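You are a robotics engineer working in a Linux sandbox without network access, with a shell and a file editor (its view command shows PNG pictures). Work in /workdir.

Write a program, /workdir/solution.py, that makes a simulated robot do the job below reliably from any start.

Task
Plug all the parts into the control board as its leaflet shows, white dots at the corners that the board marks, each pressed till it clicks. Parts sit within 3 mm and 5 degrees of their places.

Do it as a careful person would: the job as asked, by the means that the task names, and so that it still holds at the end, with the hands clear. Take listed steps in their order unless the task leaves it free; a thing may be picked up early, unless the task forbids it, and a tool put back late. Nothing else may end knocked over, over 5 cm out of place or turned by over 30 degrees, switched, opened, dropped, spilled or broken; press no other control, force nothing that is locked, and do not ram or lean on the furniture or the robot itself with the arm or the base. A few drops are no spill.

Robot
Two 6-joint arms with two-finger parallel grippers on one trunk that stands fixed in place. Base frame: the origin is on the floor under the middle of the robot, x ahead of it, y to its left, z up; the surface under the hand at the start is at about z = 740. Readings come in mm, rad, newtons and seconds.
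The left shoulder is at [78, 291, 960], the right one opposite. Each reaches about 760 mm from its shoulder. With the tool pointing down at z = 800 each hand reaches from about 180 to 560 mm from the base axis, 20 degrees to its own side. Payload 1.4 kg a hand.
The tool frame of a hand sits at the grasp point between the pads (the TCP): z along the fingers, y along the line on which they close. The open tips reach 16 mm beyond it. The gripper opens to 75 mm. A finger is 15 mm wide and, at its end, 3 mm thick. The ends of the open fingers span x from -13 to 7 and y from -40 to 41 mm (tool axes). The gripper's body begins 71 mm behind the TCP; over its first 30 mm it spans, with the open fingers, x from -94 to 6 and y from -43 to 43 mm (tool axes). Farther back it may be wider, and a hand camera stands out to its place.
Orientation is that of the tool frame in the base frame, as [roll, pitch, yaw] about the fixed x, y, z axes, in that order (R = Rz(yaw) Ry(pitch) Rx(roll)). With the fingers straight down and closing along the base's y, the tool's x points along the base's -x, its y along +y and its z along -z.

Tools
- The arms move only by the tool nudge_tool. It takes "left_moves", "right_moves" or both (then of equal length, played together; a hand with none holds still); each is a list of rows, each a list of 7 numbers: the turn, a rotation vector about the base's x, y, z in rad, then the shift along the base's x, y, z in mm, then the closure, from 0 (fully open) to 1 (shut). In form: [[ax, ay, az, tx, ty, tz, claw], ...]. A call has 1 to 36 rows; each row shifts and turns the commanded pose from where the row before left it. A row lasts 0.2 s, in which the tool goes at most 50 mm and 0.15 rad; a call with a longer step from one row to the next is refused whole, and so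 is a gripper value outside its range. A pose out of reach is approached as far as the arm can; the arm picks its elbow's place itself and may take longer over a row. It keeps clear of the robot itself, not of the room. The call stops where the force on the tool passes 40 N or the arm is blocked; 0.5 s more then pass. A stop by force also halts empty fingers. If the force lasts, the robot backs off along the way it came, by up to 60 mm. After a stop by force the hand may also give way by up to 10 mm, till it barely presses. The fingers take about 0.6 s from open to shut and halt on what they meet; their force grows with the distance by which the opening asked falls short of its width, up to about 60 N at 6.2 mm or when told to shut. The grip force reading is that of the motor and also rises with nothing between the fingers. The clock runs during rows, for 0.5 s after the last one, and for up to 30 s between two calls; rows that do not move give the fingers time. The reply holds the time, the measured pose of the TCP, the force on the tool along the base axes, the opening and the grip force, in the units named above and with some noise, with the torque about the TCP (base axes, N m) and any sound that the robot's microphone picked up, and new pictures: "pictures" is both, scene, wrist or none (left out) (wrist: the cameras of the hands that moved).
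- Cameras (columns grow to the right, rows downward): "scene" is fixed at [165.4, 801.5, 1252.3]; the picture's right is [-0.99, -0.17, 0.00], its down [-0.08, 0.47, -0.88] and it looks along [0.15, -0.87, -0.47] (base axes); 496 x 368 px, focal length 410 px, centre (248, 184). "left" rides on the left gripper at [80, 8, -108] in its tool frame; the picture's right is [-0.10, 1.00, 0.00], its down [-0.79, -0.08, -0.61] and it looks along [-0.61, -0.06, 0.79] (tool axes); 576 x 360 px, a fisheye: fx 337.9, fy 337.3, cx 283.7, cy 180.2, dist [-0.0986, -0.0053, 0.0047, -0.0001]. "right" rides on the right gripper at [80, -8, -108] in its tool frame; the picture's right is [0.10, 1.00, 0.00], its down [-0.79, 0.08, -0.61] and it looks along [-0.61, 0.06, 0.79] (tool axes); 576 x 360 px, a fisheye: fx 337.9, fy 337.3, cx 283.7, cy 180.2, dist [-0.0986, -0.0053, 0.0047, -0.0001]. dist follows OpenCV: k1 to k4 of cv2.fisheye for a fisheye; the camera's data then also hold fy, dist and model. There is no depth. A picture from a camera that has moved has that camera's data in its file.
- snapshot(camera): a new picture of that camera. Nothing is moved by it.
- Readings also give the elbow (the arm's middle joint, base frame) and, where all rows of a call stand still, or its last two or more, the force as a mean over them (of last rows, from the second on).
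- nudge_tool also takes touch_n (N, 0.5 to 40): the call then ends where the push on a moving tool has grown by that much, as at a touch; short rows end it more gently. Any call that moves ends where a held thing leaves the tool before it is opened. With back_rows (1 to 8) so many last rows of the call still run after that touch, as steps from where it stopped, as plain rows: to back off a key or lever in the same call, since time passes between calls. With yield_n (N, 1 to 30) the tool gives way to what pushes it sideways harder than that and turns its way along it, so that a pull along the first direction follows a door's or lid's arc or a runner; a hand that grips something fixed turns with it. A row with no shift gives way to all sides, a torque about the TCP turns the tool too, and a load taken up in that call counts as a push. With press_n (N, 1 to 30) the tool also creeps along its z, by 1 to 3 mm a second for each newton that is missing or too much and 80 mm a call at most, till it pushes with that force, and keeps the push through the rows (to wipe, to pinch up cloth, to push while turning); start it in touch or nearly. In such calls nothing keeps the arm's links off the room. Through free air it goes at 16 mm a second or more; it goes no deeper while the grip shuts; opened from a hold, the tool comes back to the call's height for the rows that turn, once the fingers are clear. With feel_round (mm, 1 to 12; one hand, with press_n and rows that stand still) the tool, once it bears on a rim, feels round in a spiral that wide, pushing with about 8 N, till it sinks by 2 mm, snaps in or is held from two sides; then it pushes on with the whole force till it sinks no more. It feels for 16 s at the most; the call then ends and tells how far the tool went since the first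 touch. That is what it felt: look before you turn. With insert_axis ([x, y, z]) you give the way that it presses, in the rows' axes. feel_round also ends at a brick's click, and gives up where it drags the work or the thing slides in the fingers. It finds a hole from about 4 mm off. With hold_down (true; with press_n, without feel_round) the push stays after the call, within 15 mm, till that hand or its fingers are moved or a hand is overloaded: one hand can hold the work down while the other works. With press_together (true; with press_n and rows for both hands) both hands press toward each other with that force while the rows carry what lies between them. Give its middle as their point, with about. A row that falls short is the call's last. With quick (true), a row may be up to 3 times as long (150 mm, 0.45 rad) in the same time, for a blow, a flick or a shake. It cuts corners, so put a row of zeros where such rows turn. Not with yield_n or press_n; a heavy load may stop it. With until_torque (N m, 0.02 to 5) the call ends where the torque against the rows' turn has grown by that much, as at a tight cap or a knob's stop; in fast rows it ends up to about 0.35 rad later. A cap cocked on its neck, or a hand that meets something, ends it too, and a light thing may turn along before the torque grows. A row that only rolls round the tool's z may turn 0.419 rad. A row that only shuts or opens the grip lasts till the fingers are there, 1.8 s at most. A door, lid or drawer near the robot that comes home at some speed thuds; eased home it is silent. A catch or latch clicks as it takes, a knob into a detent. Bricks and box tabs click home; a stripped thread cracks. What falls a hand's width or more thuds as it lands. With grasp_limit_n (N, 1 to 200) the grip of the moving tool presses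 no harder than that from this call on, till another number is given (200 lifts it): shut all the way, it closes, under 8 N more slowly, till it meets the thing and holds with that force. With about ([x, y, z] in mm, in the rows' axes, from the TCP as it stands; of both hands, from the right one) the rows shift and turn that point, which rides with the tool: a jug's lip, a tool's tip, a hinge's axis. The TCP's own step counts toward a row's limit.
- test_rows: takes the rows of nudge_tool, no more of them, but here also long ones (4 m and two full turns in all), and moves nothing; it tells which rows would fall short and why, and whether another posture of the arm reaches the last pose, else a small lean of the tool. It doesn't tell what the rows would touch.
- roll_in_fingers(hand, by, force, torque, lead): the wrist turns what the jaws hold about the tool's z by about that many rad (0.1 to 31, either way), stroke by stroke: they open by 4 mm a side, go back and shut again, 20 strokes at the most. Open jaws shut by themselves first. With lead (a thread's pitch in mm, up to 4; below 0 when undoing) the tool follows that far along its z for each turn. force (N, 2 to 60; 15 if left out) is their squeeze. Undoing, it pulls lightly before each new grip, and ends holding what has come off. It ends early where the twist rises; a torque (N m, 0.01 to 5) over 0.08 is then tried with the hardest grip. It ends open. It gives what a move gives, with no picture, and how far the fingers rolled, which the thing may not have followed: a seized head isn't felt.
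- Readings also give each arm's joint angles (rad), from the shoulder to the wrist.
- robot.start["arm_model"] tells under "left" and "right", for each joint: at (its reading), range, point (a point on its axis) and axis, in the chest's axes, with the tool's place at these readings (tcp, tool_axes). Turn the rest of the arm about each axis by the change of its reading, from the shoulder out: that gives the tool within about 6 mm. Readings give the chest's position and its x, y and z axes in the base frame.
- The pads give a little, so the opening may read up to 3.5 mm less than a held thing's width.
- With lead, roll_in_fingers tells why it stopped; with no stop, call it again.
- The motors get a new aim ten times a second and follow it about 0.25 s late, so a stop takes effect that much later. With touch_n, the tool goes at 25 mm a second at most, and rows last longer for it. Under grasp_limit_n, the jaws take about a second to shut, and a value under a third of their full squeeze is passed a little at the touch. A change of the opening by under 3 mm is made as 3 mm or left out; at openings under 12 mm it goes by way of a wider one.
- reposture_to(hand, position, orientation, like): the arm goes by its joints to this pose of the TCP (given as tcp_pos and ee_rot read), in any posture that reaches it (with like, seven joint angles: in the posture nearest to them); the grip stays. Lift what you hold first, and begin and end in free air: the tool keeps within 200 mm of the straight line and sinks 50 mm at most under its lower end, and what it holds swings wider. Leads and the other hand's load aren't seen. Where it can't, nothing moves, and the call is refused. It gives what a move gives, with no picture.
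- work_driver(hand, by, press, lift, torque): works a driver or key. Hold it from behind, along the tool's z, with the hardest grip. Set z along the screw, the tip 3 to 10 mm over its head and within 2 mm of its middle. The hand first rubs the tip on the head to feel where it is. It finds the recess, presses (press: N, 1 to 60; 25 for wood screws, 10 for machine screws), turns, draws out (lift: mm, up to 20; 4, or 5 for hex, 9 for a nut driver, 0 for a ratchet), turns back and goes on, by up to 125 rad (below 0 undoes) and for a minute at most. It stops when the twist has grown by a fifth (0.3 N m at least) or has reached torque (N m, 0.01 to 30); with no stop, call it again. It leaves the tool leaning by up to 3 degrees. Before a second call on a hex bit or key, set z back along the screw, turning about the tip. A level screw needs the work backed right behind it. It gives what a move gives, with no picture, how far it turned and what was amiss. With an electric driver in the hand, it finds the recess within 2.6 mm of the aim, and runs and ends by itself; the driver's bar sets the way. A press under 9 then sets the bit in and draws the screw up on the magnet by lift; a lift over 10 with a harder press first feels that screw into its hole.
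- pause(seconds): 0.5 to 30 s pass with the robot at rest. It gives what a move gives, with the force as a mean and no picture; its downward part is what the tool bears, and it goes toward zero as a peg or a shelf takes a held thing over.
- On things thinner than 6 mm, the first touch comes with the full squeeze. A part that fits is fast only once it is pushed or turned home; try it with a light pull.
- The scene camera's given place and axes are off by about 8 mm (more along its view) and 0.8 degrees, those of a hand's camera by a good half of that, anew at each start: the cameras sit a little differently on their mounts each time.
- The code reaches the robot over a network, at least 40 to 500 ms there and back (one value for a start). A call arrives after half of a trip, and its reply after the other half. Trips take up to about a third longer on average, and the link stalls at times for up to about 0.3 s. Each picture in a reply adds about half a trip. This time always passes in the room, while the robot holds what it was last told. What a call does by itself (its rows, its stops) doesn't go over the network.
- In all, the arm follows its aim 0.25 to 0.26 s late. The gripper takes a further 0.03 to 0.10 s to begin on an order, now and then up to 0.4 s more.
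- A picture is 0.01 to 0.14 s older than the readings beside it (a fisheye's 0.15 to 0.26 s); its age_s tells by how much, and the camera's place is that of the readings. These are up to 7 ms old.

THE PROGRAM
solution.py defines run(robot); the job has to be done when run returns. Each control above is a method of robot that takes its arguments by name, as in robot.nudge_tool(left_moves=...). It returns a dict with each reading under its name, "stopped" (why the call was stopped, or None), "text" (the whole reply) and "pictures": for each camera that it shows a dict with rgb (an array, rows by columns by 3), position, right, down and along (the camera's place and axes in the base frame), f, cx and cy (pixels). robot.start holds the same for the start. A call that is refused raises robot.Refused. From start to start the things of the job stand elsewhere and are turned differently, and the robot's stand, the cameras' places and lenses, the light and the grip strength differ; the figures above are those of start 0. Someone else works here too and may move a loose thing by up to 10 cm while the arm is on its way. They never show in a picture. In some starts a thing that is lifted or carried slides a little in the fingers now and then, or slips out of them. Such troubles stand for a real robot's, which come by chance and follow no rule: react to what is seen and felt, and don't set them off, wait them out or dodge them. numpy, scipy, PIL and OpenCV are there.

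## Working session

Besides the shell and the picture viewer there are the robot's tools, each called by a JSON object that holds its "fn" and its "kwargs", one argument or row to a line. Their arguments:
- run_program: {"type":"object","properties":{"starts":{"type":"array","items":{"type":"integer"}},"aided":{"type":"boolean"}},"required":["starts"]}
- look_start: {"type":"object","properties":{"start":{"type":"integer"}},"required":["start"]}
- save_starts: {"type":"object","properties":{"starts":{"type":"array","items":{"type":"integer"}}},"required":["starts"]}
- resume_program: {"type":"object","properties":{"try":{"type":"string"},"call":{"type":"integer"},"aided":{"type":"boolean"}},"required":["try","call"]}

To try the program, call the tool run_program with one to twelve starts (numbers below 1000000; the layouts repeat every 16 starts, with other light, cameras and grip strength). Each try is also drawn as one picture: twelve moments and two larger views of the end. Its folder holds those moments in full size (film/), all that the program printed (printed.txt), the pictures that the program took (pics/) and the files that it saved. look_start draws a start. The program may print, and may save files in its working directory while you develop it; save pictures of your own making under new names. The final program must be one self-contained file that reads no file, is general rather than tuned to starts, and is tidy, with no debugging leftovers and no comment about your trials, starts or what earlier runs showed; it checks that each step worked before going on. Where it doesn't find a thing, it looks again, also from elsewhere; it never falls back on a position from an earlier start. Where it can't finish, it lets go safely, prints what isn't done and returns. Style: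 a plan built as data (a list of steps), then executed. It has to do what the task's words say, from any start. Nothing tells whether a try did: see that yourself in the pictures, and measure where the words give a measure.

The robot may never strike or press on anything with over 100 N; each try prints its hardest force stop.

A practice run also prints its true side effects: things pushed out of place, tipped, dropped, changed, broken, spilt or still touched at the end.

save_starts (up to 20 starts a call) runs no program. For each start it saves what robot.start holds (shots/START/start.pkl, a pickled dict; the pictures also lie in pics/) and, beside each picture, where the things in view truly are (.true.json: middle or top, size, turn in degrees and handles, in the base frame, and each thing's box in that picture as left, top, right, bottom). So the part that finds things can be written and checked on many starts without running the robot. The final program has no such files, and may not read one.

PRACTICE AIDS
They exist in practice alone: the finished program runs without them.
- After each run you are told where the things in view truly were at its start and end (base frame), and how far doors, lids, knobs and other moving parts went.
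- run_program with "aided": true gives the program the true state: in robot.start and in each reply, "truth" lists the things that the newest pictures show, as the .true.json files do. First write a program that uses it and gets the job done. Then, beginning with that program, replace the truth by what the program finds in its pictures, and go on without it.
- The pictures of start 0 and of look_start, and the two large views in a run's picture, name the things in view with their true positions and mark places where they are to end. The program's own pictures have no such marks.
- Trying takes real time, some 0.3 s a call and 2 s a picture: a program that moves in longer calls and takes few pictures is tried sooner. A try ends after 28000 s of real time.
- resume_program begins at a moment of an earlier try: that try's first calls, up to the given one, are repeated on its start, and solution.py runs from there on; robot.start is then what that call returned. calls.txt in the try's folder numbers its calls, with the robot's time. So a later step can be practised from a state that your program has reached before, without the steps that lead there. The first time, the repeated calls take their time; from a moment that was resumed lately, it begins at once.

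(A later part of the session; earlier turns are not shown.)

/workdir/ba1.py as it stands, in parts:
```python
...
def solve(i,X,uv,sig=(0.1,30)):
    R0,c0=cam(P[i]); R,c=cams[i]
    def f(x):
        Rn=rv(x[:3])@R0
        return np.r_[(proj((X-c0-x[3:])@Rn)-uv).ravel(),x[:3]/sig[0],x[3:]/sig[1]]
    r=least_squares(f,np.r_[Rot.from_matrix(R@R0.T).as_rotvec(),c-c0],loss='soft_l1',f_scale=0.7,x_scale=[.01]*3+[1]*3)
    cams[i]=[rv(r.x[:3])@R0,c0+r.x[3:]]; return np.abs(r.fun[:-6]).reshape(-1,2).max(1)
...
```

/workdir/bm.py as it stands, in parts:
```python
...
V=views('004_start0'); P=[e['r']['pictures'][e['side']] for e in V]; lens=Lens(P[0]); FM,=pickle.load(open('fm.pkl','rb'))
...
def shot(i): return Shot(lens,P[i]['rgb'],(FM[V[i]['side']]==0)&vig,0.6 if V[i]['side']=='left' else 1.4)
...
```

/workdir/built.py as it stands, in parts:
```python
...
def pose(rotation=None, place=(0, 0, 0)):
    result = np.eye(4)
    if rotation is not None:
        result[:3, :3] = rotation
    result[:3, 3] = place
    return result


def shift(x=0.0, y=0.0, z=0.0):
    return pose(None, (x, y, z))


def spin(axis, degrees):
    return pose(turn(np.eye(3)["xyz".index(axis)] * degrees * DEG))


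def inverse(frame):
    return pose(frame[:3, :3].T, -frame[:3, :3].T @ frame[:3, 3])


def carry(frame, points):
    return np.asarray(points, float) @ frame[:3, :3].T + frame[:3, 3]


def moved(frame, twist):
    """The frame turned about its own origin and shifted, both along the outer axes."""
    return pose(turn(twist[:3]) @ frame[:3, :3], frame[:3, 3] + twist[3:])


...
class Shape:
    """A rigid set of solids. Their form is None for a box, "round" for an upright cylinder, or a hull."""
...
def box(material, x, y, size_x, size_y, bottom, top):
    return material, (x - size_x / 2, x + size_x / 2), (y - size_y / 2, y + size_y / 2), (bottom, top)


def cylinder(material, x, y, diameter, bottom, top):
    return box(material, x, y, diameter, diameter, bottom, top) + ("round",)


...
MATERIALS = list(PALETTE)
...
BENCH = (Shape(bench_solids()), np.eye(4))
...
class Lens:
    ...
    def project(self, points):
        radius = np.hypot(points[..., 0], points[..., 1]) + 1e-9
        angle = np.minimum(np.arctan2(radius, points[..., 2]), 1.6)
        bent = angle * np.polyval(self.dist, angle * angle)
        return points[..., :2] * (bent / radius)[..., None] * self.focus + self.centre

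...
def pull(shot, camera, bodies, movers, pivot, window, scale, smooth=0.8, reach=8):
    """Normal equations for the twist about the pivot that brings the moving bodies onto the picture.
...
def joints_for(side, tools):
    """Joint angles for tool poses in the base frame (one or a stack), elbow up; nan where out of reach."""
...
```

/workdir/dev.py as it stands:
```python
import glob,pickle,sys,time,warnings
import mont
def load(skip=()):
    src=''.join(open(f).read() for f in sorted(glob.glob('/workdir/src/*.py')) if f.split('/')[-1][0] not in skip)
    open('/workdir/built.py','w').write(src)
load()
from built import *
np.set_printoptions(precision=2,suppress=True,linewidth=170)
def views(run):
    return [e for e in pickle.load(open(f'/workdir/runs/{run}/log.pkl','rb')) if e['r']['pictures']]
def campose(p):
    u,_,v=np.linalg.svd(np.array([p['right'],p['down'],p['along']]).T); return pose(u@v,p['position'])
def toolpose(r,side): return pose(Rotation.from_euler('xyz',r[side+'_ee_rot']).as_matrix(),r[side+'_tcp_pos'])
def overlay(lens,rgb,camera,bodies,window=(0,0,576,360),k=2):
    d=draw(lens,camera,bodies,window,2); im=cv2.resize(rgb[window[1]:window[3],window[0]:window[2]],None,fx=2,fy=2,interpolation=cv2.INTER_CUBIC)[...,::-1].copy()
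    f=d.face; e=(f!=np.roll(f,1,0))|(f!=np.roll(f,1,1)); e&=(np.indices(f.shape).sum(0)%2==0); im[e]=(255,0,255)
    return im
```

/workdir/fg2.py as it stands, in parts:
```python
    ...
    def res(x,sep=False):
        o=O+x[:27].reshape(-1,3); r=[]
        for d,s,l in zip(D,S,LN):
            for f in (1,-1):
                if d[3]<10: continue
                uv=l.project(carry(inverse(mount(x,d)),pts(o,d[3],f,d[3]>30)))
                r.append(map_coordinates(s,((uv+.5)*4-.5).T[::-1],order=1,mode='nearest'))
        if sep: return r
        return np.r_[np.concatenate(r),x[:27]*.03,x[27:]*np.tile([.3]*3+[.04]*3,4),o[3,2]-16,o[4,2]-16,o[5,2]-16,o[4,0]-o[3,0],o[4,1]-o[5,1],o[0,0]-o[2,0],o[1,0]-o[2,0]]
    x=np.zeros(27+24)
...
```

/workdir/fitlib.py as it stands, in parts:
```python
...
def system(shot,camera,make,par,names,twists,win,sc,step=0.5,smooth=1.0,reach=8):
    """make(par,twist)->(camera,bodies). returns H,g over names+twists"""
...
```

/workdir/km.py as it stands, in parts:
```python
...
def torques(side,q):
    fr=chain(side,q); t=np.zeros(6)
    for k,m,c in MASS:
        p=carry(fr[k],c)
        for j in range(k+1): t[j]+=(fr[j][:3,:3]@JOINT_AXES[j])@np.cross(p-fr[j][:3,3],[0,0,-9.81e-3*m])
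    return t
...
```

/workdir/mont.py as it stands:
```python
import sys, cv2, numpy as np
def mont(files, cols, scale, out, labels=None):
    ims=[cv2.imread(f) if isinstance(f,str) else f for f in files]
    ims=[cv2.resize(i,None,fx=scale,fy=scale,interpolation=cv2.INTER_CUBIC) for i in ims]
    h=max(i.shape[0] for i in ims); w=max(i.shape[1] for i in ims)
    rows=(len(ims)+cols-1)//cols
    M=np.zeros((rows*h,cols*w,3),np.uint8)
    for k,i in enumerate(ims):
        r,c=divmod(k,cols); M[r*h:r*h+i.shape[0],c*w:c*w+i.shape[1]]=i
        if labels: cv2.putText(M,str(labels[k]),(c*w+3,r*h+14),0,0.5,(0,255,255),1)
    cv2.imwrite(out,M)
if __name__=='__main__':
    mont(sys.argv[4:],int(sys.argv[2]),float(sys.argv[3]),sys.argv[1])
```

View /workdir/v/a.png

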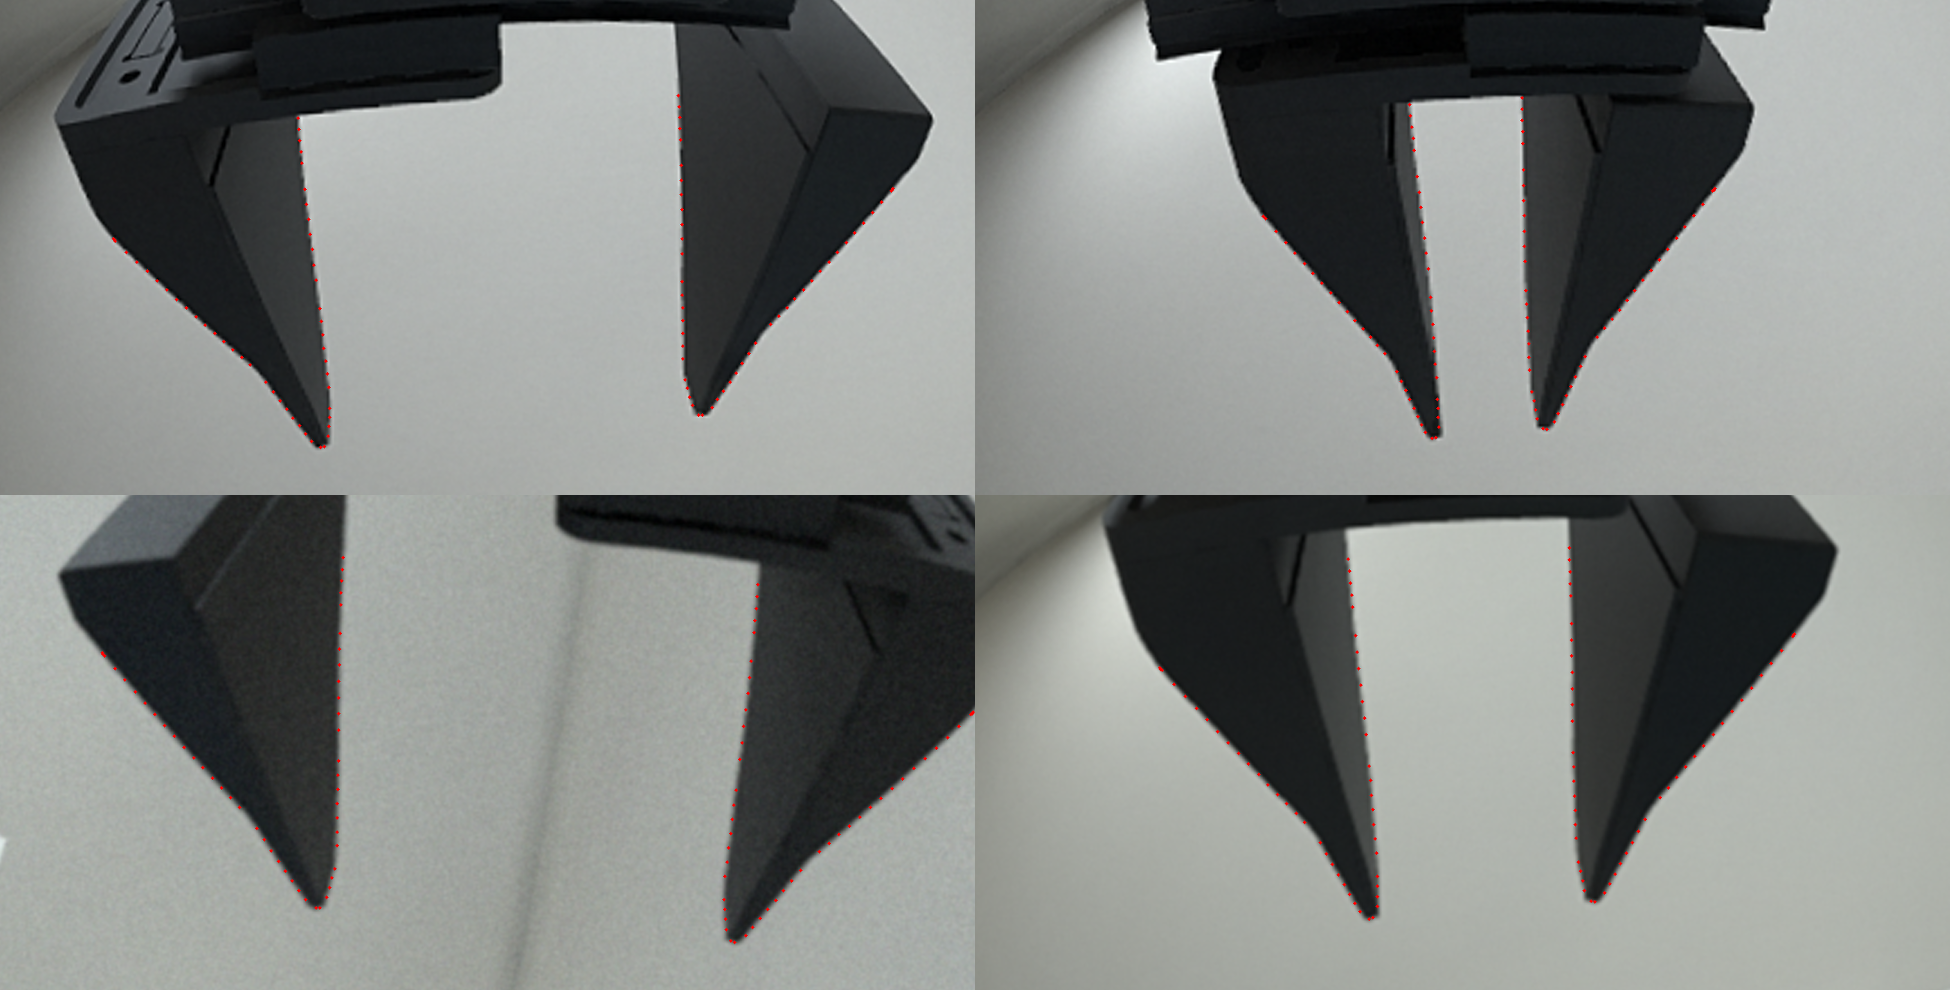

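```bash
cd /workdir; sed -i 's/^O=np.array.*/O=np.array([(6.4,25.5,-62),(6.4,24.6,-54.3),(6.5,7.5,-13.3),(6.2,2.7,15.5),(5.5,.3,16),(-5.3,.25,15.5),(-19.3,.1,-3),(-35.9,1.3,-21.4),(-45.7,1.9,-31.8)],float)/; s/o\[1,0\]-o\[2,0\]\]/o[1,0]-o[2,0],3*(o[0,2]+62),3*(o[8,2]+32)]/' fg2.py; python3 fg2.py
cat > pm.py <<'E'
from bm import *
from fitlib import *
import built
for k,c in dict(navy=(45,52,66),slate=(85,88,95),azure=(40,75,185)).items():
    if k not in MATERIALS: MATERIALS.append(k); built.COLOURS=np.r_[built.COLOURS,[c]]
def B_(m,p,k,z0,z1): return box(m,p.get(k+'x',0),p.get(k+'y',0),p[k+'a'],p[k+'b'],z0,z1)
def dot(p,z): return cylinder('white',p['dx'],p['dy'],4.2,z,z+.3)
def processor(p):
    h=p['h']; t=h+1.6
    return [B_('black',p,'p',0,h),B_('azure',p,'b',h,t),B_('metal',p,'u',t,p['top']),B_('black',p,'c',t,t+1),B_('wood',p,'r',t,t+1.6),B_('metal',p,'q',t,t+1.2),dot(p,t)]
def regulator(p):
    h=p['h']; t=h+1.6
    return [B_('black',p,'p',0,h),B_('pcb',p,'b',h,t),B_('slate',p,'u',t,p['uh']),cylinder('metal',p['cx'],p['cy'],p['cd'],t,p['top']),dot(p,t)]
def receiver(p):
    h=p['h']; t=p['top']
    return [B_('black',p,'p',0,h),B_('navy',p,'b',h,t),B_('yellow',p,'u',t,t+.1),dot(p,t+.4)]
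def driver(p):
    h=p['h']; t=h+1.6
    return [B_('black',p,'p',0,h),B_('red',p,'b',h,t),B_('blue',p,'u',t,t+2)]+[box('blue',0,p['uy']+k*(p['ub']-1)/4,p['ua'],1,t,p['top']) for k in range(-2,3)]+[dot(p,t)]
def relay(p): return [B_('black',p,'p',0,p['h']),B_('yellow',p,'b',p['h'],p['top'])]
def fuse(c): return lambda p:[B_('metal',p,'p',0,p['h']),box(c,0,0,p['pa']+.2,p['mb'],.8,p['h']),B_(c,p,'b',p['h'],p['top'])]
def terminal(c,n): return lambda p:[box(c,0,0,p['pa'],n*7.62+p['pe'],0,p['h']),box(c,p['bx'],0,p['ba'],n*7.62+p['be'],p['h'],p['top'])]+[box('black',p['bx']+p['ba']/2,(k-(n-1)/2)*7.62,.2,p['w'],p['hz']-p['hh']/2,p['hz']+p['hh']/2) for k in range(n)]+[cylinder('metal',p['sx'],(k-(n-1)/2)*7.62,4.2,p['top'],p['top']+.1) for k in range(n)]+[cylinder('white',p['dx'],n*3.81-2.4,4,p['top'],p['top']+.3)]
def knob(p): return [cylinder('black',0,0,p['d'],0,p['top']),cylinder('metal',0,0,p['c'],p['top'],p['top']+.3)]
PAR=dict(processor=dict(pa=17,pb=43,h=13,ba=19,bb=45,ux=0,uy=19.5,ua=7.5,ub=7,top=18.6,cx=0,cy=-3.5,ca=8,cb=8,rx=0,ry=-14,ra=3.5,rb=4,qx=2,qy=7,qa=2.5,qb=4,dx=-4,dy=12.5),
 regulator=dict(pa=20,pb=14,h=10,ba=22,bb=16,ux=4,uy=0,ua=11,ub=11,uh=18,cx=-6.5,cy=-3.5,cd=6.5,top=19.3,dx=-7,dy=4.5),
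 receiver=dict(pa=12,pb=20,h=10,ba=30,bb=20,top=20,ux=4,uy=0,ua=16,ub=16,dx=-12,dy=7),
 driver=dict(pa=15,pb=21,h=10,ba=17,bb=23,uy=-3,ua=13,ub=14,top=22,dx=-5,dy=8),
 relay=dict(pa=12,pb=19,h=10,ba=16,bb=23,top=31),fuse=dict(pa=3.5,pb=25.4,h=11,mb=8,ba=9,bb=29,top=30),
 terminal=dict(pa=8,pe=0,h=10,bx=3,ba=15,be=0,top=22,w=4,hz=15.5,hh=4.5,sx=4,dx=-2),knob=dict(d=20,top=16,c=15))
# name, family, builder, centre, truth yaw, lying
INST=[('processor',processor,(542,-42),-153,0),('regulator',regulator,(432,302),69,0),('receiver',receiver,(552,13),73,0),('driver',driver,(529,158),105,1),('relay',relay,(539,91),-37,1),('relay',relay,(562,185),86,1),
 ('fuse',fuse('green'),(401,-216),18,1),('fuse',fuse('orange'),(520,-98),-84,1),('fuse',fuse('red'),(484,-124),82,1),('terminal',terminal('green',2),(354,-209),10,1),('terminal',terminal('green',2),(510,-253),164,1),('terminal',terminal('orange',3),(288,-9),-9,1),('terminal',terminal('grey',4),(553,-90),-54,1)]
F=pickle.load(open('cams.pkl','rb'))
def rest(shape,R,xy):
    c=carry(R,shape.lattice).reshape(-1,3); lo,hi=c.min(0),c.max(0)
    return shift(xy[0]-415-(lo[0]+hi[0])/2,xy[1]-30-(lo[1]+hi[1])/2,-lo[2])@R
def best_views(p,n=8):
    L=[]
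    for i in range(90 if abs(p[1]+125)<10 else 99):
        if F[i][2]<0.55 or i==90: continue
        q=carry(inverse(F[i][0]),p); uv=lens.project(q); r=int(338*29/np.linalg.norm(q)); u,v=uv.astype(int)
        if q[2]>0 and 30<u<546 and 20<v<330 and shot(i).clear[v,u]>0: L.append((np.linalg.norm(q)*(1 if V[i]['side']=='left' else 1.2),i,(max(u-r,0),max(v-r,0),min(u+r,576),min(v+r,360))))
    return [l[1:] for l in sorted(L)[:n]]
if __name__=='__main__':
    ims=[]; out=[]
    for fam,f,xy,yaw,ly in INST:
        sh=Shape(f(PAR[fam])); VV=best_views(np.array([xy[0]-415,xy[1]-30,8.])); sc=[]
        for k in range(4):
          for up in ((-90,90) if ly else (0,)):
            T=rest(sh,spin('z',yaw+90*k)@spin('y',up),xy)
            sc.append((np.mean([pull(shot(i),F[i][0],[BENCH,(sh,T)],[1],T[:3,3],w,1)[2] for i,w in VV[:4]]),k,up,T))
        sc.sort(key=lambda a:-a[0]); print(fam,[(round(a[0],2),a[1],a[2]) for a in sc[:3]]); T=sc[0][3]; out.append(T)
        ims+=[cv2.resize(overlay(lens,P[i]['rgb'],F[i][0],[(sh,T)],w),(240,240))[::-1,::-1] for i,w in VV[:2]]
    pickle.dump(out,open('pm0.pkl','wb')); mont.mont(ims,8,1,'v/a.png')
E
python3 pm.py
```

```text
[[  6.71  24.31 -61.84]
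 [  6.43  23.93 -52.95]
 [  6.55   7.53 -13.45]
 [  6.33   2.8   14.55]
 [  5.53   0.56  14.48]
 [ -5.22   0.41  14.8 ]
 [-19.03   0.07  -3.81]
 [-35.75   1.39 -21.26]
 [-46.12   2.12 -32.1 ]]
['005_start0left', '005_start0right', '005_start1left', '005_start1right']
[[ 0.28 -0.51 -0.01  2.19  1.78 -9.68]
 [-0.43 -0.04 -0.2  -5.41  3.16  2.22]
 [ 0.46 -0.1  -0.22 -2.07  0.16  2.67]
 [-0.44  0.13 -0.08 -2.62  0.74 -0.19]]
[0.36, 0.47, 0.28, 0.48, 0.23, 0.53, 0.2, 0.78, 0.46, 0.62, 0.44, 0.53, 0.51, 0.42, 0.79, 0.29, 0.47, 0.41, 0.39, 0.42, 0.31, 0.5, 0.21, 0.75, 0.54, 0.5, 0.5, 0.41, 0.55, 0.29, 0.82, 0.26]
[-0.01 -0.37 -0.18  0.14 -0.08 -0.1  -0.03 -0.07 -0.06 -0.   -0.01 -0.01 -0.01  0.05  0.02  0.01  0.03 -0.06 -0.08 -0.08 -0.09 -0.05 -0.09 -0.04 -0.04  0.1   0.05 -0.05
 -0.    0.04  0.1   0.09  0.08 -0.02 -0.03 -0.18 -0.23 -0.1   0.15  0.16  0.1   0.1   0.08 -0.04 -0.08 -0.11 -0.04 -0.02  0.02  0.03]
processor [(np.float32(0.81), 1, 0), (np.float32(0.63), 3, 0), (np.float32(0.18), 0, 0)]
regulator [(np.float32(0.76), 1, 0), (np.float32(0.62), 3, 0), (np.float32(0.39), 2, 0)]
receiver [(np.float32(0.69), 1, 0), (np.float32(0.54), 3, 0), (np.float32(0.3), 2, 0)]
driver [(np.float32(0.64), 1, -90), (np.float32(0.62), 3, 90), (np.float32(0.45), 2, 90)]
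relay [(np.float32(0.76), 1, -90), (np.float32(0.76), 3, 90), (np.float32(0.52), 1, 90)]
relay [(np.float32(0.69), 1, -90), (np.float32(0.69), 3, 90), (np.float32(0.37), 1, 90)]
fuse [(np.float32(0.72), 1, -90), (np.float32(0.72), 3, 90), (np.float32(0.55), 0, -90)]
fuse [(np.float32(0.84), 1, -90), (np.float32(0.84), 3, 90), (np.float32(0.64), 0, -90)]
fuse [(np.float32(0.8), 1, -90), (np.float32(0.8), 3, 90), (np.float32(0.6), 0, -90)]
terminal [(np.float32(0.53), 1, 90), (np.float32(0.53), 3, 90), (np.float32(0.52), 1, -90)]
terminal [(np.float32(0.8), 1, -90), (np.float32(0.49), 1, 90), (np.float32(0.49), 3, 90)]
terminal [(np.float32(0.81), 1, -90), (np.float32(0.67), 3, 90), (np.float32(0.58), 0, 90)]
terminal [(np.float32(0.54), 1, -90), (np.float32(0.5), 3, 90), (np.float32(0.45), 1, 90)]
```

View /workdir/v/a.png

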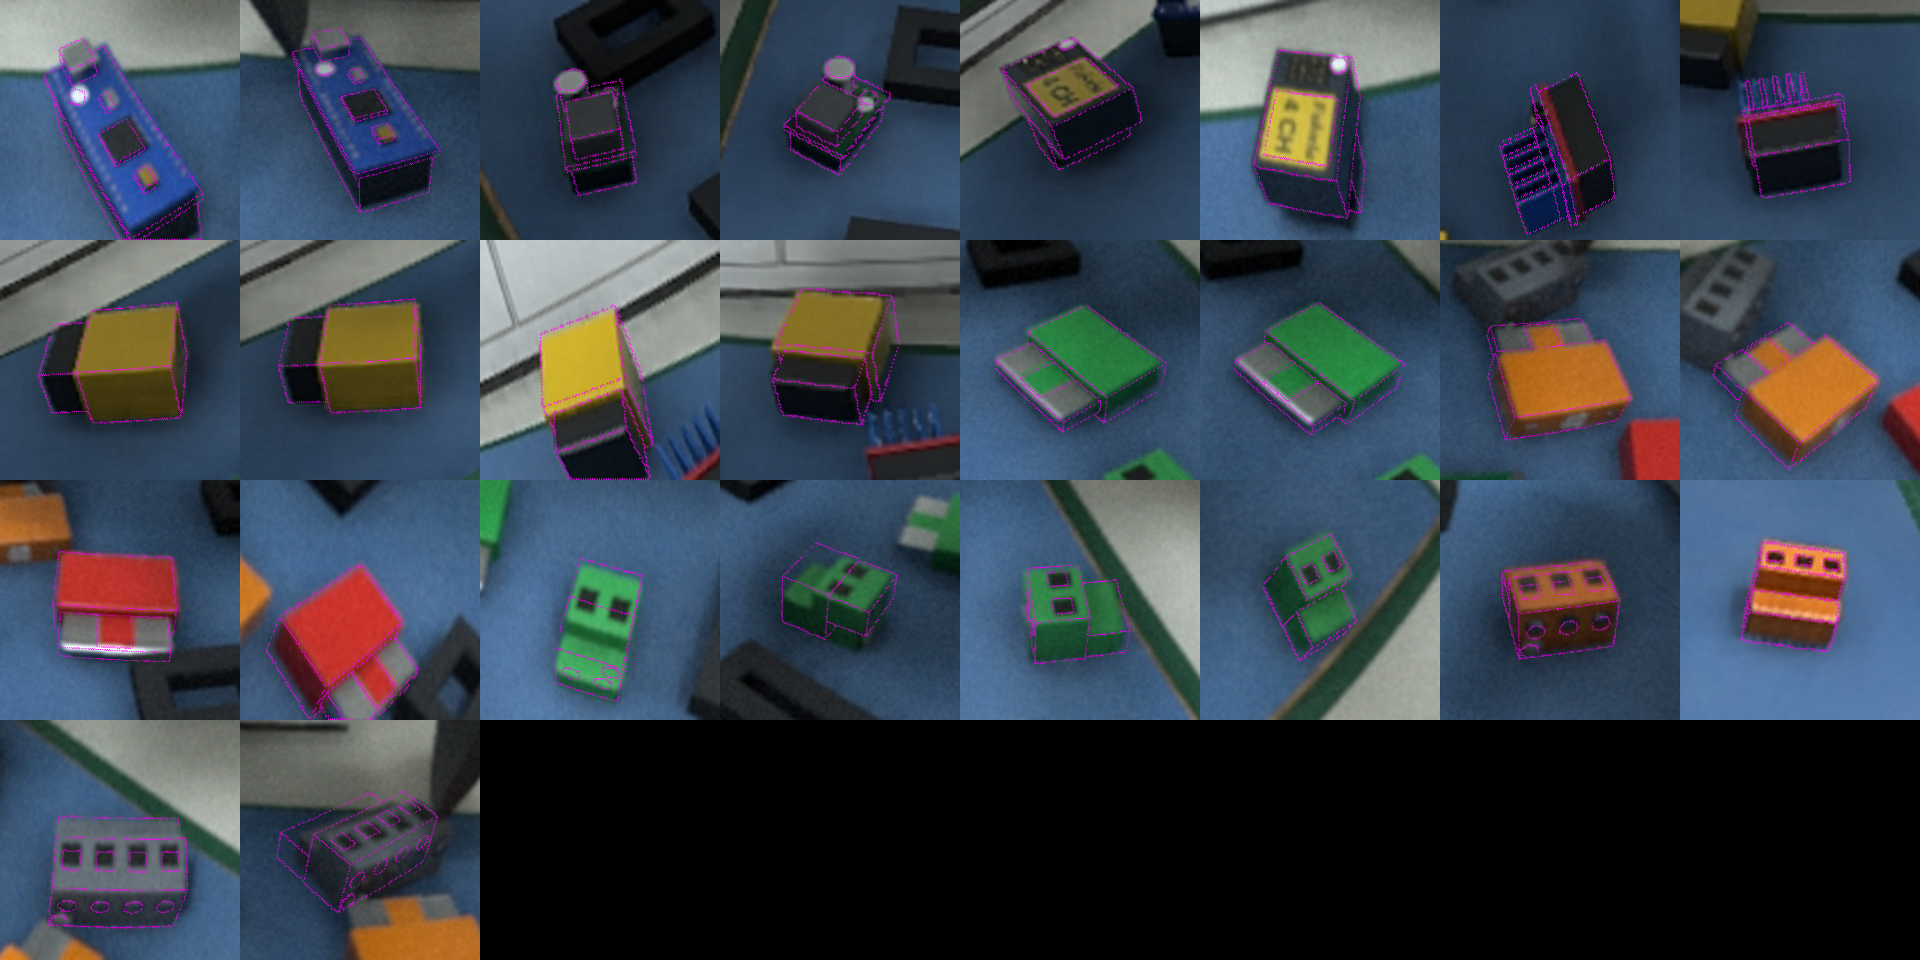

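```bash
cd /workdir; cat > pm2.py <<'E'
from pm import *
def go(fam):
    par={k:float(v) for k,v in PAR[fam].items()}; p0=dict(par); names=list(par); n=len(names); inst=[]
    for fm,f,xy,yaw,ly in INST:
        if fm!=fam: continue
        sh=Shape(f(par)); T=rest(sh,spin('z',yaw+90)@spin('y',-90*ly),xy); VV=best_views(np.array([xy[0]-415,xy[1]-30,8.]),8 if fam in('fuse','terminal','relay') else 12)
        if xy[0]==553: VV=[v for v in best_views(np.array([138,-120,8.]),20) if v[0]<90][:5]
        inst.append([f,T,VV])
    E=np.diag([.03]*3+[.5]*3)
    for it in range(7):
        H=np.eye(n+6*len(inst))*1e-2; g=np.zeros(len(H)); H[:n,:n]+=np.eye(n)*.5; g[:n]=.5*np.array([par[k]-p0[k] for k in names])*-1
        for j,(f,T,VV) in enumerate(inst):
            idx=np.r_[:n,n+6*j:n+6*j+6]; H[n+6*j,n+6*j]+=50; H[n+6*j+1,n+6*j+1]+=50
            for i,w in VV:
                s=shot(i); cam=F[i][0]
                h,gg=system(s,cam,lambda p,t:(cam,[BENCH,(Shape(f(p)),moved(T,t))]),par,names if it>1 else [],E,w,2,step=.4,smooth=1.2,reach=24)
                ii=idx if it>1 else idx[n:]; H[np.ix_(ii,ii)]+=h; g[ii]+=gg
        d=np.linalg.solve(H,g)*1.2
        if it>1:
            for k,v in zip(names,d): par[k]+=v
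        for j,q in enumerate(inst): q[1]=moved(q[1],E@d[n+6*j:n+6*j+6])
    print(fam,{k:round(float(v),1) for k,v in par.items()},'step',np.abs(d).max().round(2))
    for f,T,VV in inst:
        c=carry(T,Shape(f(par)).lattice).reshape(-1,3); print('   low',c[:,2].min().round(2),'mid',(c.min(0)+c.max(0))/2+[415,30,748],'yaw',(np.arctan2(T[1,1],T[0,1])/DEG).round(1),T[2,:3])
    return par,[(q[1],q[2]) for q in inst]
if __name__=='__main__':
    from multiprocessing import Pool
    fams=['terminal','fuse','processor','regulator','receiver','driver','relay']
    pickle.dump(dict(zip(fams,Pool(2).map(go,fams,1))),open('pm2.pkl','wb'))
E
time OMP_NUM_THREADS=1 OPENBLAS_NUM_THREADS=1 python3 pm2.py
```

```text
fuse {'pa': 6.3, 'pb': 25.4, 'h': 10.7, 'mb': 7.6, 'ba': 11.2, 'bb': 28.9, 'top': 29.9} step 0.15
   low -3.36 mid [ 402.11 -215.99  750.59] yaw -162.2 [ 1.   -0.    0.03]
   low -2.49 mid [519.66 -98.62 751.22] yaw 95.7 [ 1.   -0.01  0.  ]
   low -2.53 mid [ 483.79 -124.52  751.25] yaw -97.8 [1.   0.   0.02]
processor {'pa': 17.4, 'pb': 42.6, 'h': 13.7, 'ba': 18.9, 'bb': 45.1, 'ux': -0.0, 'uy': 18.3, 'ua': 8.8, 'ub': 8.0, 'top': 18.8, 'cx': 0.1, 'cy': -4.9, 'ca': 8.4, 'cb': 8.5, 'rx': 0.2, 'ry': -15.8, 'ra': 3.2, 'rb': 3.9, 'qx': 2.5, 'qy': 5.7, 'qa': 3.0, 'qb': 4.4, 'dx': -4.4, 'dy': 11.5} step 0.06
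   low 0.38 mid [541.78 -41.67 758.02] yaw 27.1 [ 0.03 -0.    1.  ]
driver {'pa': 14.5, 'pb': 21.4, 'h': 8.6, 'ba': 17.8, 'bb': 23.1, 'uy': -3.1, 'ua': 13.5, 'ub': 14.3, 'top': 21.9, 'dx': -5.0, 'dy': 8.0} step 0.08
   low -0.07 mid [528.27 158.78 756.89] yaw -74.5 [1.   0.   0.03]
terminal {'pa': 8.5, 'pe': 0.1, 'h': 8.3, 'bx': 2.9, 'ba': 15.0, 'be': 0.3, 'top': 22.4, 'w': 3.6, 'hz': 13.9, 'hh': 4.4, 'sx': 5.5, 'dx': -1.0} step 0.08
   low -0.84 mid [ 354.   -208.46  754.94] yaw -170.4 [ 1.   -0.01  0.02]
   low 0.49 mid [ 509.76 -251.79  756.14] yaw -16.0 [ 1.   -0.   -0.01]
   low 0.4 mid [287.9   -9.28 756.06] yaw 170.7 [1.   0.   0.02]
   low 0.44 mid [552.08 -90.44 756.1 ] yaw 126.4 [ 1.   -0.01  0.  ]
regulator {'pa': 20.5, 'pb': 14.3, 'h': 8.0, 'ba': 21.4, 'bb': 16.2, 'ux': 4.6, 'uy': 0.2, 'ua': 11.5, 'ub': 11.6, 'uh': 17.6, 'cx': -6.2, 'cy': -3.0, 'cd': 7.5, 'top': 18.4, 'dx': -6.1, 'dy': 4.9} step 0.08
   low 0.9 mid [432.08 302.74 758.22] yaw -112.1 [-0.01  0.01  1.  ]
receiver {'pa': 15.5, 'pb': 20.0, 'h': 8.0, 'ba': 29.5, 'bb': 19.9, 'top': 19.9, 'ux': 4.3, 'uy': -0.2, 'ua': 17.8, 'ub': 16.9, 'dx': -12.1, 'dy': 7.5} step 0.54
   low 0.32 mid [552.07  13.11 758.7 ] yaw -107.5 [-0.01 -0.01  1.  ]
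relay {'pa': 11.8, 'pb': 19.2, 'h': 8.6, 'ba': 15.4, 'bb': 22.7, 'top': 30.7} step 0.14
   low 0.4 mid [538.08  91.27 756.23] yaw 143.0 [ 1.   -0.01 -0.  ]
   low -0.12 mid [561.94 185.72 755.86] yaw -93.4 [ 1.   -0.    0.03]
real	1m11.296s
user	2m14.876s
sys	0m0.791s
```

```bash
cd /workdir; cat > t.py <<'E'
from km import *
def jq(r,side):
    a=r[side+'_joint angles']; s=SIDE[side]; return np.array([-s*a[0],a[1],a[3],a[4],s*(a[5]-np.pi/2),-s*a[6]])
for run in ('004_start0','005_start1'):
  L=pickle.load(open(f'runs/{run}/log.pkl','rb'))
  for side in('left','right'):
    E=[e for e in L if e['side']==side]
    q=np.array([joints_for(side,toolpose(e['r'],side)) for e in E]); qj=np.array([jq(e['r'],side) for e in E]); qc=np.array([joints_for(side,pose(e['cR'],e['cp'])) for e in E])
    print(side,'pose-joints',np.degrees(np.nanmean(q-qj,0)),np.degrees(np.nanstd(q-qj,0)))
    if run[2]=='5': print(np.degrees(qc-q)); continue
    qp=[]
    for e in E:
        r=np.array([r for r in e['rows'] if np.abs(r[:6]).max()>0][-1]); qp.append(joints_for(side,moved(pose(e['cR'],e['cp']),-r[:6])))
    v=np.degrees(qc-np.array(qp)); er=np.degrees(qc-q); T=np.array([torques(side,a) for a in q])
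    for j in range(6):
        m=(np.abs(v[:,j])>0.6)&(np.abs(er[:,j])<2.4)&np.isfinite(er[:,j]); d=np.sign(v[m,j]); t=T[m,j]
        for A in (np.c_[d*0+1,d],np.c_[d*0+1,d,t,d*np.abs(t),v[m,j]]):
            c=np.linalg.lstsq(A,er[m,j],rcond=None)[0]; print(j,m.sum(),c,'rms',np.std(er[m,j]-A@c).round(3),end=' | ')
        print('T',t.min().round(2),t.max().round(2))
print(E[3]['r']['text'])
E
python3 t.py
```

```text
left pose-joints [0.01 0.02 0.   0.   0.   0.01] [0.04 0.06 0.08 0.09 0.05 0.06]
0 34 [0.26 0.2 ] rms 0.166 | 0 34 [ 0.27  0.31  0.    0.   -0.06] rms 0.156 | T 0.0 0.0
1 40 [0.06 1.17] rms 0.435 | 1 40 [-0.3  -0.03  0.02  0.14 -0.07] rms 0.319 | T 6.32 13.9
2 43 [-0.62  0.93] rms 0.411 | 2 43 [-0.62 -1.14  0.01  0.39 -0.02] rms 0.372 | T 4.43 6.48
3 51 [0.46 0.62] rms 0.459 | 3 51 [ 0.53  0.19 -0.14  0.46  0.06] rms 0.411 | T -0.59 0.97
4 42 [0.06 0.68] rms 0.205 | 4 42 [0.04 0.5  0.45 1.12 0.04] rms 0.187 | T -0.31 0.26
5 48 [0.14 0.56] rms 0.213 | 5 48 [ 0.12  0.44 -0.    0.    0.02] rms 0.209 | T -0.0 0.0
right pose-joints [ 0.    0.   -0.01  0.01  0.    0.  ] [0.04 0.05 0.09 0.08 0.05 0.05]
0 34 [-0.12  0.19] rms 0.177 | 0 34 [-0.12  0.33  0.    0.   -0.06] rms 0.148 | T 0.0 0.0
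1 44 [-0.21  1.32] rms 0.521 | 1 44 [-1.5  -0.78  0.1   0.18  0.  ] rms 0.447 | T 7.33 14.0
2 48 [-0.45  0.74] rms 0.455 | 2 48 [-1.74  1.72  0.23 -0.16 -0.01] rms 0.444 | T 4.6 6.26
3 43 [0.18 0.7 ] rms 0.351 | 3 43 [ 0.36  0.74 -0.54  0.07 -0.02] rms 0.312 | T -0.26 0.87
4 39 [-0.09  0.59] rms 0.274 | 4 39 [ 0.02  0.34 -1.31  0.47  0.03] rms 0.209 | T -0.23 0.29
5 51 [-0.03  0.62] rms 0.181 | 5 51 [-0.03  0.56 -0.    0.    0.01] rms 0.18 | T -0.0 0.0
left pose-joints [-0.   -0.01  0.02 -0.02 -0.    0.03] [0.05 0.04 0.06 0.07 0.08 0.05]
[[ 0.32 -0.22  0.67 -0.92  0.95  0.44]
 [ 0.4  -0.25  0.64 -0.78  0.74  0.47]
 [ 0.31 -0.18  0.59 -0.73  0.51  0.39]
 [ 0.21 -0.19  0.64 -0.65  0.66  0.33]
 [ 0.27 -0.25  0.63 -0.63  0.49  0.38]
 [ 0.15 -0.15  0.59 -0.62  0.7   0.27]
 [ 0.19 -0.14  0.52 -0.53  0.6   0.26]
 [ 0.36  0.7  -1.03  0.67  1.02  0.26]
 [ 0.53 -0.65  0.14  0.59  0.49 -0.87]
 [ 0.35 -0.87  0.65  0.39  0.4  -0.46]
 [-0.64 -0.66  0.62 -0.36  0.44  0.29]
 [-0.57 -0.67  0.68 -0.21  0.25  0.4 ]
 [ 0.21  0.71 -1.    0.32  0.57 -0.97]
 [ 0.26 -0.8   0.14  0.56  0.55 -0.83]
 [ 0.31 -0.85  0.78  0.2   0.39 -0.58]
 [-0.5  -0.65  0.62 -0.42  0.37  0.54]
 [-0.46 -0.78  0.67 -0.07  0.13  0.53]]
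right pose-joints [ 0.02 -0.04 -0.01  0.04 -0.01 -0.02] [0.04 0.03 0.05 0.04 0.06 0.03]
[[-0.56 -0.21  0.79 -1.14 -0.19 -0.86]
 [-0.66 -0.29  0.86 -0.87  0.13 -0.78]
 [-0.51 -0.22  0.78 -0.82 -0.   -0.7 ]
 [-0.61 -0.26  0.8  -0.87  0.02 -0.74]
 [-0.65 -0.24  0.78 -0.88  0.06 -0.77]
 [-0.49 -0.24  0.68 -0.78  0.02 -0.7 ]
 [-0.57 -0.31  0.71 -0.81  0.04 -0.74]]
time_s: 23.2
left_tcp_pos: [330.4, 327.4, 1031.0]
left_ee_rot: [-3.126, 1.215, -2.7]
left_wrist_force: [0.4, -0.5, 0.6]
left_mean force: [0.02, -0.47, 0.3]
left_ft_torque: [-0.06, 0.01, 0.01]
left_finger_gap: 74.5
left_grip_force: 0.0
left_joint angles: [0.209, -0.82, 0.0, 2.548, 0.274, 2.159, 0.257]
left_elbow: [-109.0, 335.9, 1140.0]
right_tcp_pos: [330.4, -326.7, 1032.2]
right_ee_rot: [3.117, 1.217, 2.688]
right_wrist_force: [-0.4, -0.4, 0.9]
right_mean force: [0.29, 0.35, 0.93]
right_ft_torque: [0.0, 0.03, 0.04]
right_finger_gap: 38.0
right_grip_force: 0.1
right_joint angles: [0.216, -0.819, 0.0, 2.545, 0.278, 2.169, 0.264]
right_elbow: [-109.0, -336.8, 1140.1]
right joints allow a turn about the tool's z of: [1.745, -2.443]
chest position: [-0.0, 0.1, 959.9]
chest axes: [[1.0, 0.0, 0.0], [0.0, 1.0, 0.0], [0.0, 0.0, 1.0]]
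```

```bash
cd /workdir; cat > t.py <<'E'
import json,glob,numpy as np
BC=[(415,30),(465,80),(415,-20),(515,-20),(465,80),(415,30),(515,-20),(515,30),(465,80),(465,-70),(565,30),(515,30),(415,30),(415,-20),(465,-120),(415,80)]
from collections import defaultdict
D=defaultdict(list)
for s in range(16):
    seen={}
    for f in glob.glob(f'shots/{s}/pics/*.true.json'):
        for t in json.load(open(f))['things']:
            c=t.get('centre') or t.get('middle') or t.get('top'); seen[(t['name'],tuple(c))]=t
    for (n,c),t in seen.items(): D[n].append((s,int(c[0]-BC[s][0]),int(c[1]-BC[s][1]),int(c[2]-748),int(t.get('yaw',0)),t.get('tilt'),t.get('size')))
for n,v in D.items():
    if any(k in n for k in('module','driver','relay','fuse','terminal','knob')):
        print(n,len(v),[a[:4]+(a[5],) for a in v if a[1]>135 or a[1]<-165 or abs(a[2])>285 or a[5] not in (0,90)])
    else: print(n,v[0][6],[a[:5] for a in v])
E
python3 t.py; python3 mont.py v/a.png 4 1 $(for s in 2 3 4 6 7 9 10 11 12 13 14 15; do echo shots/$s/pics/000_scene.png; done)
```

```text
processor module 16 [(2, 182, 274, 1, 86), (10, -188, 109, 7, 21), (13, 138, 167, 10, 0), (15, 167, 250, 8, 18)]
regulator module 16 [(6, -191, 276, 5, 35), (7, 148, 317, 1, 0), (8, 146, -108, 9, 0), (11, -201, 29, 0, 82), (14, -123, 312, 3, 82)]
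receiver module 16 [(0, 137, -17, 10, 0), (1, 184, 264, 2, 90), (3, 142, 12, 10, 0), (4, -174, 223, 10, 0), (6, -168, 13, 10, 0), (7, 144, 145, 10, 0)]
motor driver 32 [(0, -202, 286, 3, 97), (2, 139, 146, 8, 90), (3, -192, 131, 3, 115), (4, -196, 87, 0, 90), (6, -188, 140, 5, 96), (7, 140, 204, 8, 90), (9, -192, 245, 0, 100), (11, 139, 238, 8, 90), (11, -103, 311, 3, 90), (14, -177, 24, 8, 90)]
plug-in relay 32 [(0, 147, 155, 8, 90), (2, -189, 292, 4, 90), (3, 149, 114, 8, 90), (4, -46, 306, 6, 112), (6, -166, 208, 8, 90), (9, -176, -100, 8, 90), (12, -190, 42, 4, 90), (15, -173, 137, 8, 90)]
green blade fuse 16 [(3, 143, -85, 4, 90), (5, -177, -146, 4, 90), (6, 55, -290, 4, 90), (9, -178, -55, 4, 90), (10, -190, 16, 1, 90), (13, 83, -362, 4, 90), (15, -189, -37, 2, 94)]
orange blade fuse 16 [(1, -171, -3, 4, 90), (2, -176, -153, 4, 90), (3, -128, -304, 4, 90), (4, 103, -286, 4, 90), (6, -195, -243, 0, 88), (13, -189, -48, 0, 103), (14, 36, -288, 4, 90)]
red blade fuse 16 [(2, -176, -67, 4, 90), (3, -35, -319, 4, 90), (8, -175, -56, 4, 90), (9, -190, 35, 1, 90), (11, -170, -228, 4, 90)]
two-way terminal block 32 [(1, 144, -294, 7, 90), (5, -8, -311, 7, 90), (5, 132, -286, 7, 90), (6, 141, 74, 7, 90), (7, 113, -295, 7, 90), (7, -147, -289, 7, 90), (8, 108, -290, 7, 90), (10, 138, -370, 7, 90), (13, -174, -286, 7, 90), (13, -50, -322, 7, 90), (14, 154, -279, 7, 90), (14, -175, -179, 7, 90), (15, 14, -294, 7, 90)]
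three-way terminal block 16 [(3, -171, -382, 7, 90), (5, -61, -344, 7, 90), (6, 176, -246, 3, 111), (10, -167, -358, 7, 90), (11, 173, -276, 3, 112), (12, 155, -287, 7, 90)]
four-way terminal block 16 [(0, 138, -120, 7, 90), (5, 91, -342, 7, 90), (8, -172, -112, 7, 90), (9, 145, -273, 7, 90), (10, 54, -310, 7, 90), (12, 144, -163, 7, 90), (15, 142, -278, 7, 90)]
speed knob 16 [(0, -190, 163, 4, 29), (8, -167, 254, 8, 0), (10, -178, -175, 8, 0), (11, -190, 240, 4, 28), (12, -175, 183, 8, 0)]
folded club t-shirt [215.0, 244.0, 21.0] [(0, -35, -448, 23, -89), (7, -35, -448, 23, -89), (11, -35, -448, 23, -89), (12, -35, -448, 23, -89)]
control board [232.0, 152.0, 40.0] [(1, 0, 0, 20, -90), (2, 0, 0, 20, -90), (6, 0, 0, 20, -90), (9, 0, 0, 20, -90), (15, 0, 0, 20, -90)]
dusting brush [28.0, 28.0, 78.0] [(3, -125, 385, 35, -90), (5, -125, 385, 35, -90), (10, -125, 385, 35, -90), (13, -125, 385, 35, -90)]
flux jar [44.0, 44.0, 43.0] [(4, -120, 385, 17, -90), (8, -120, 385, 17, -90), (14, -120, 385, 17, -90)]
```

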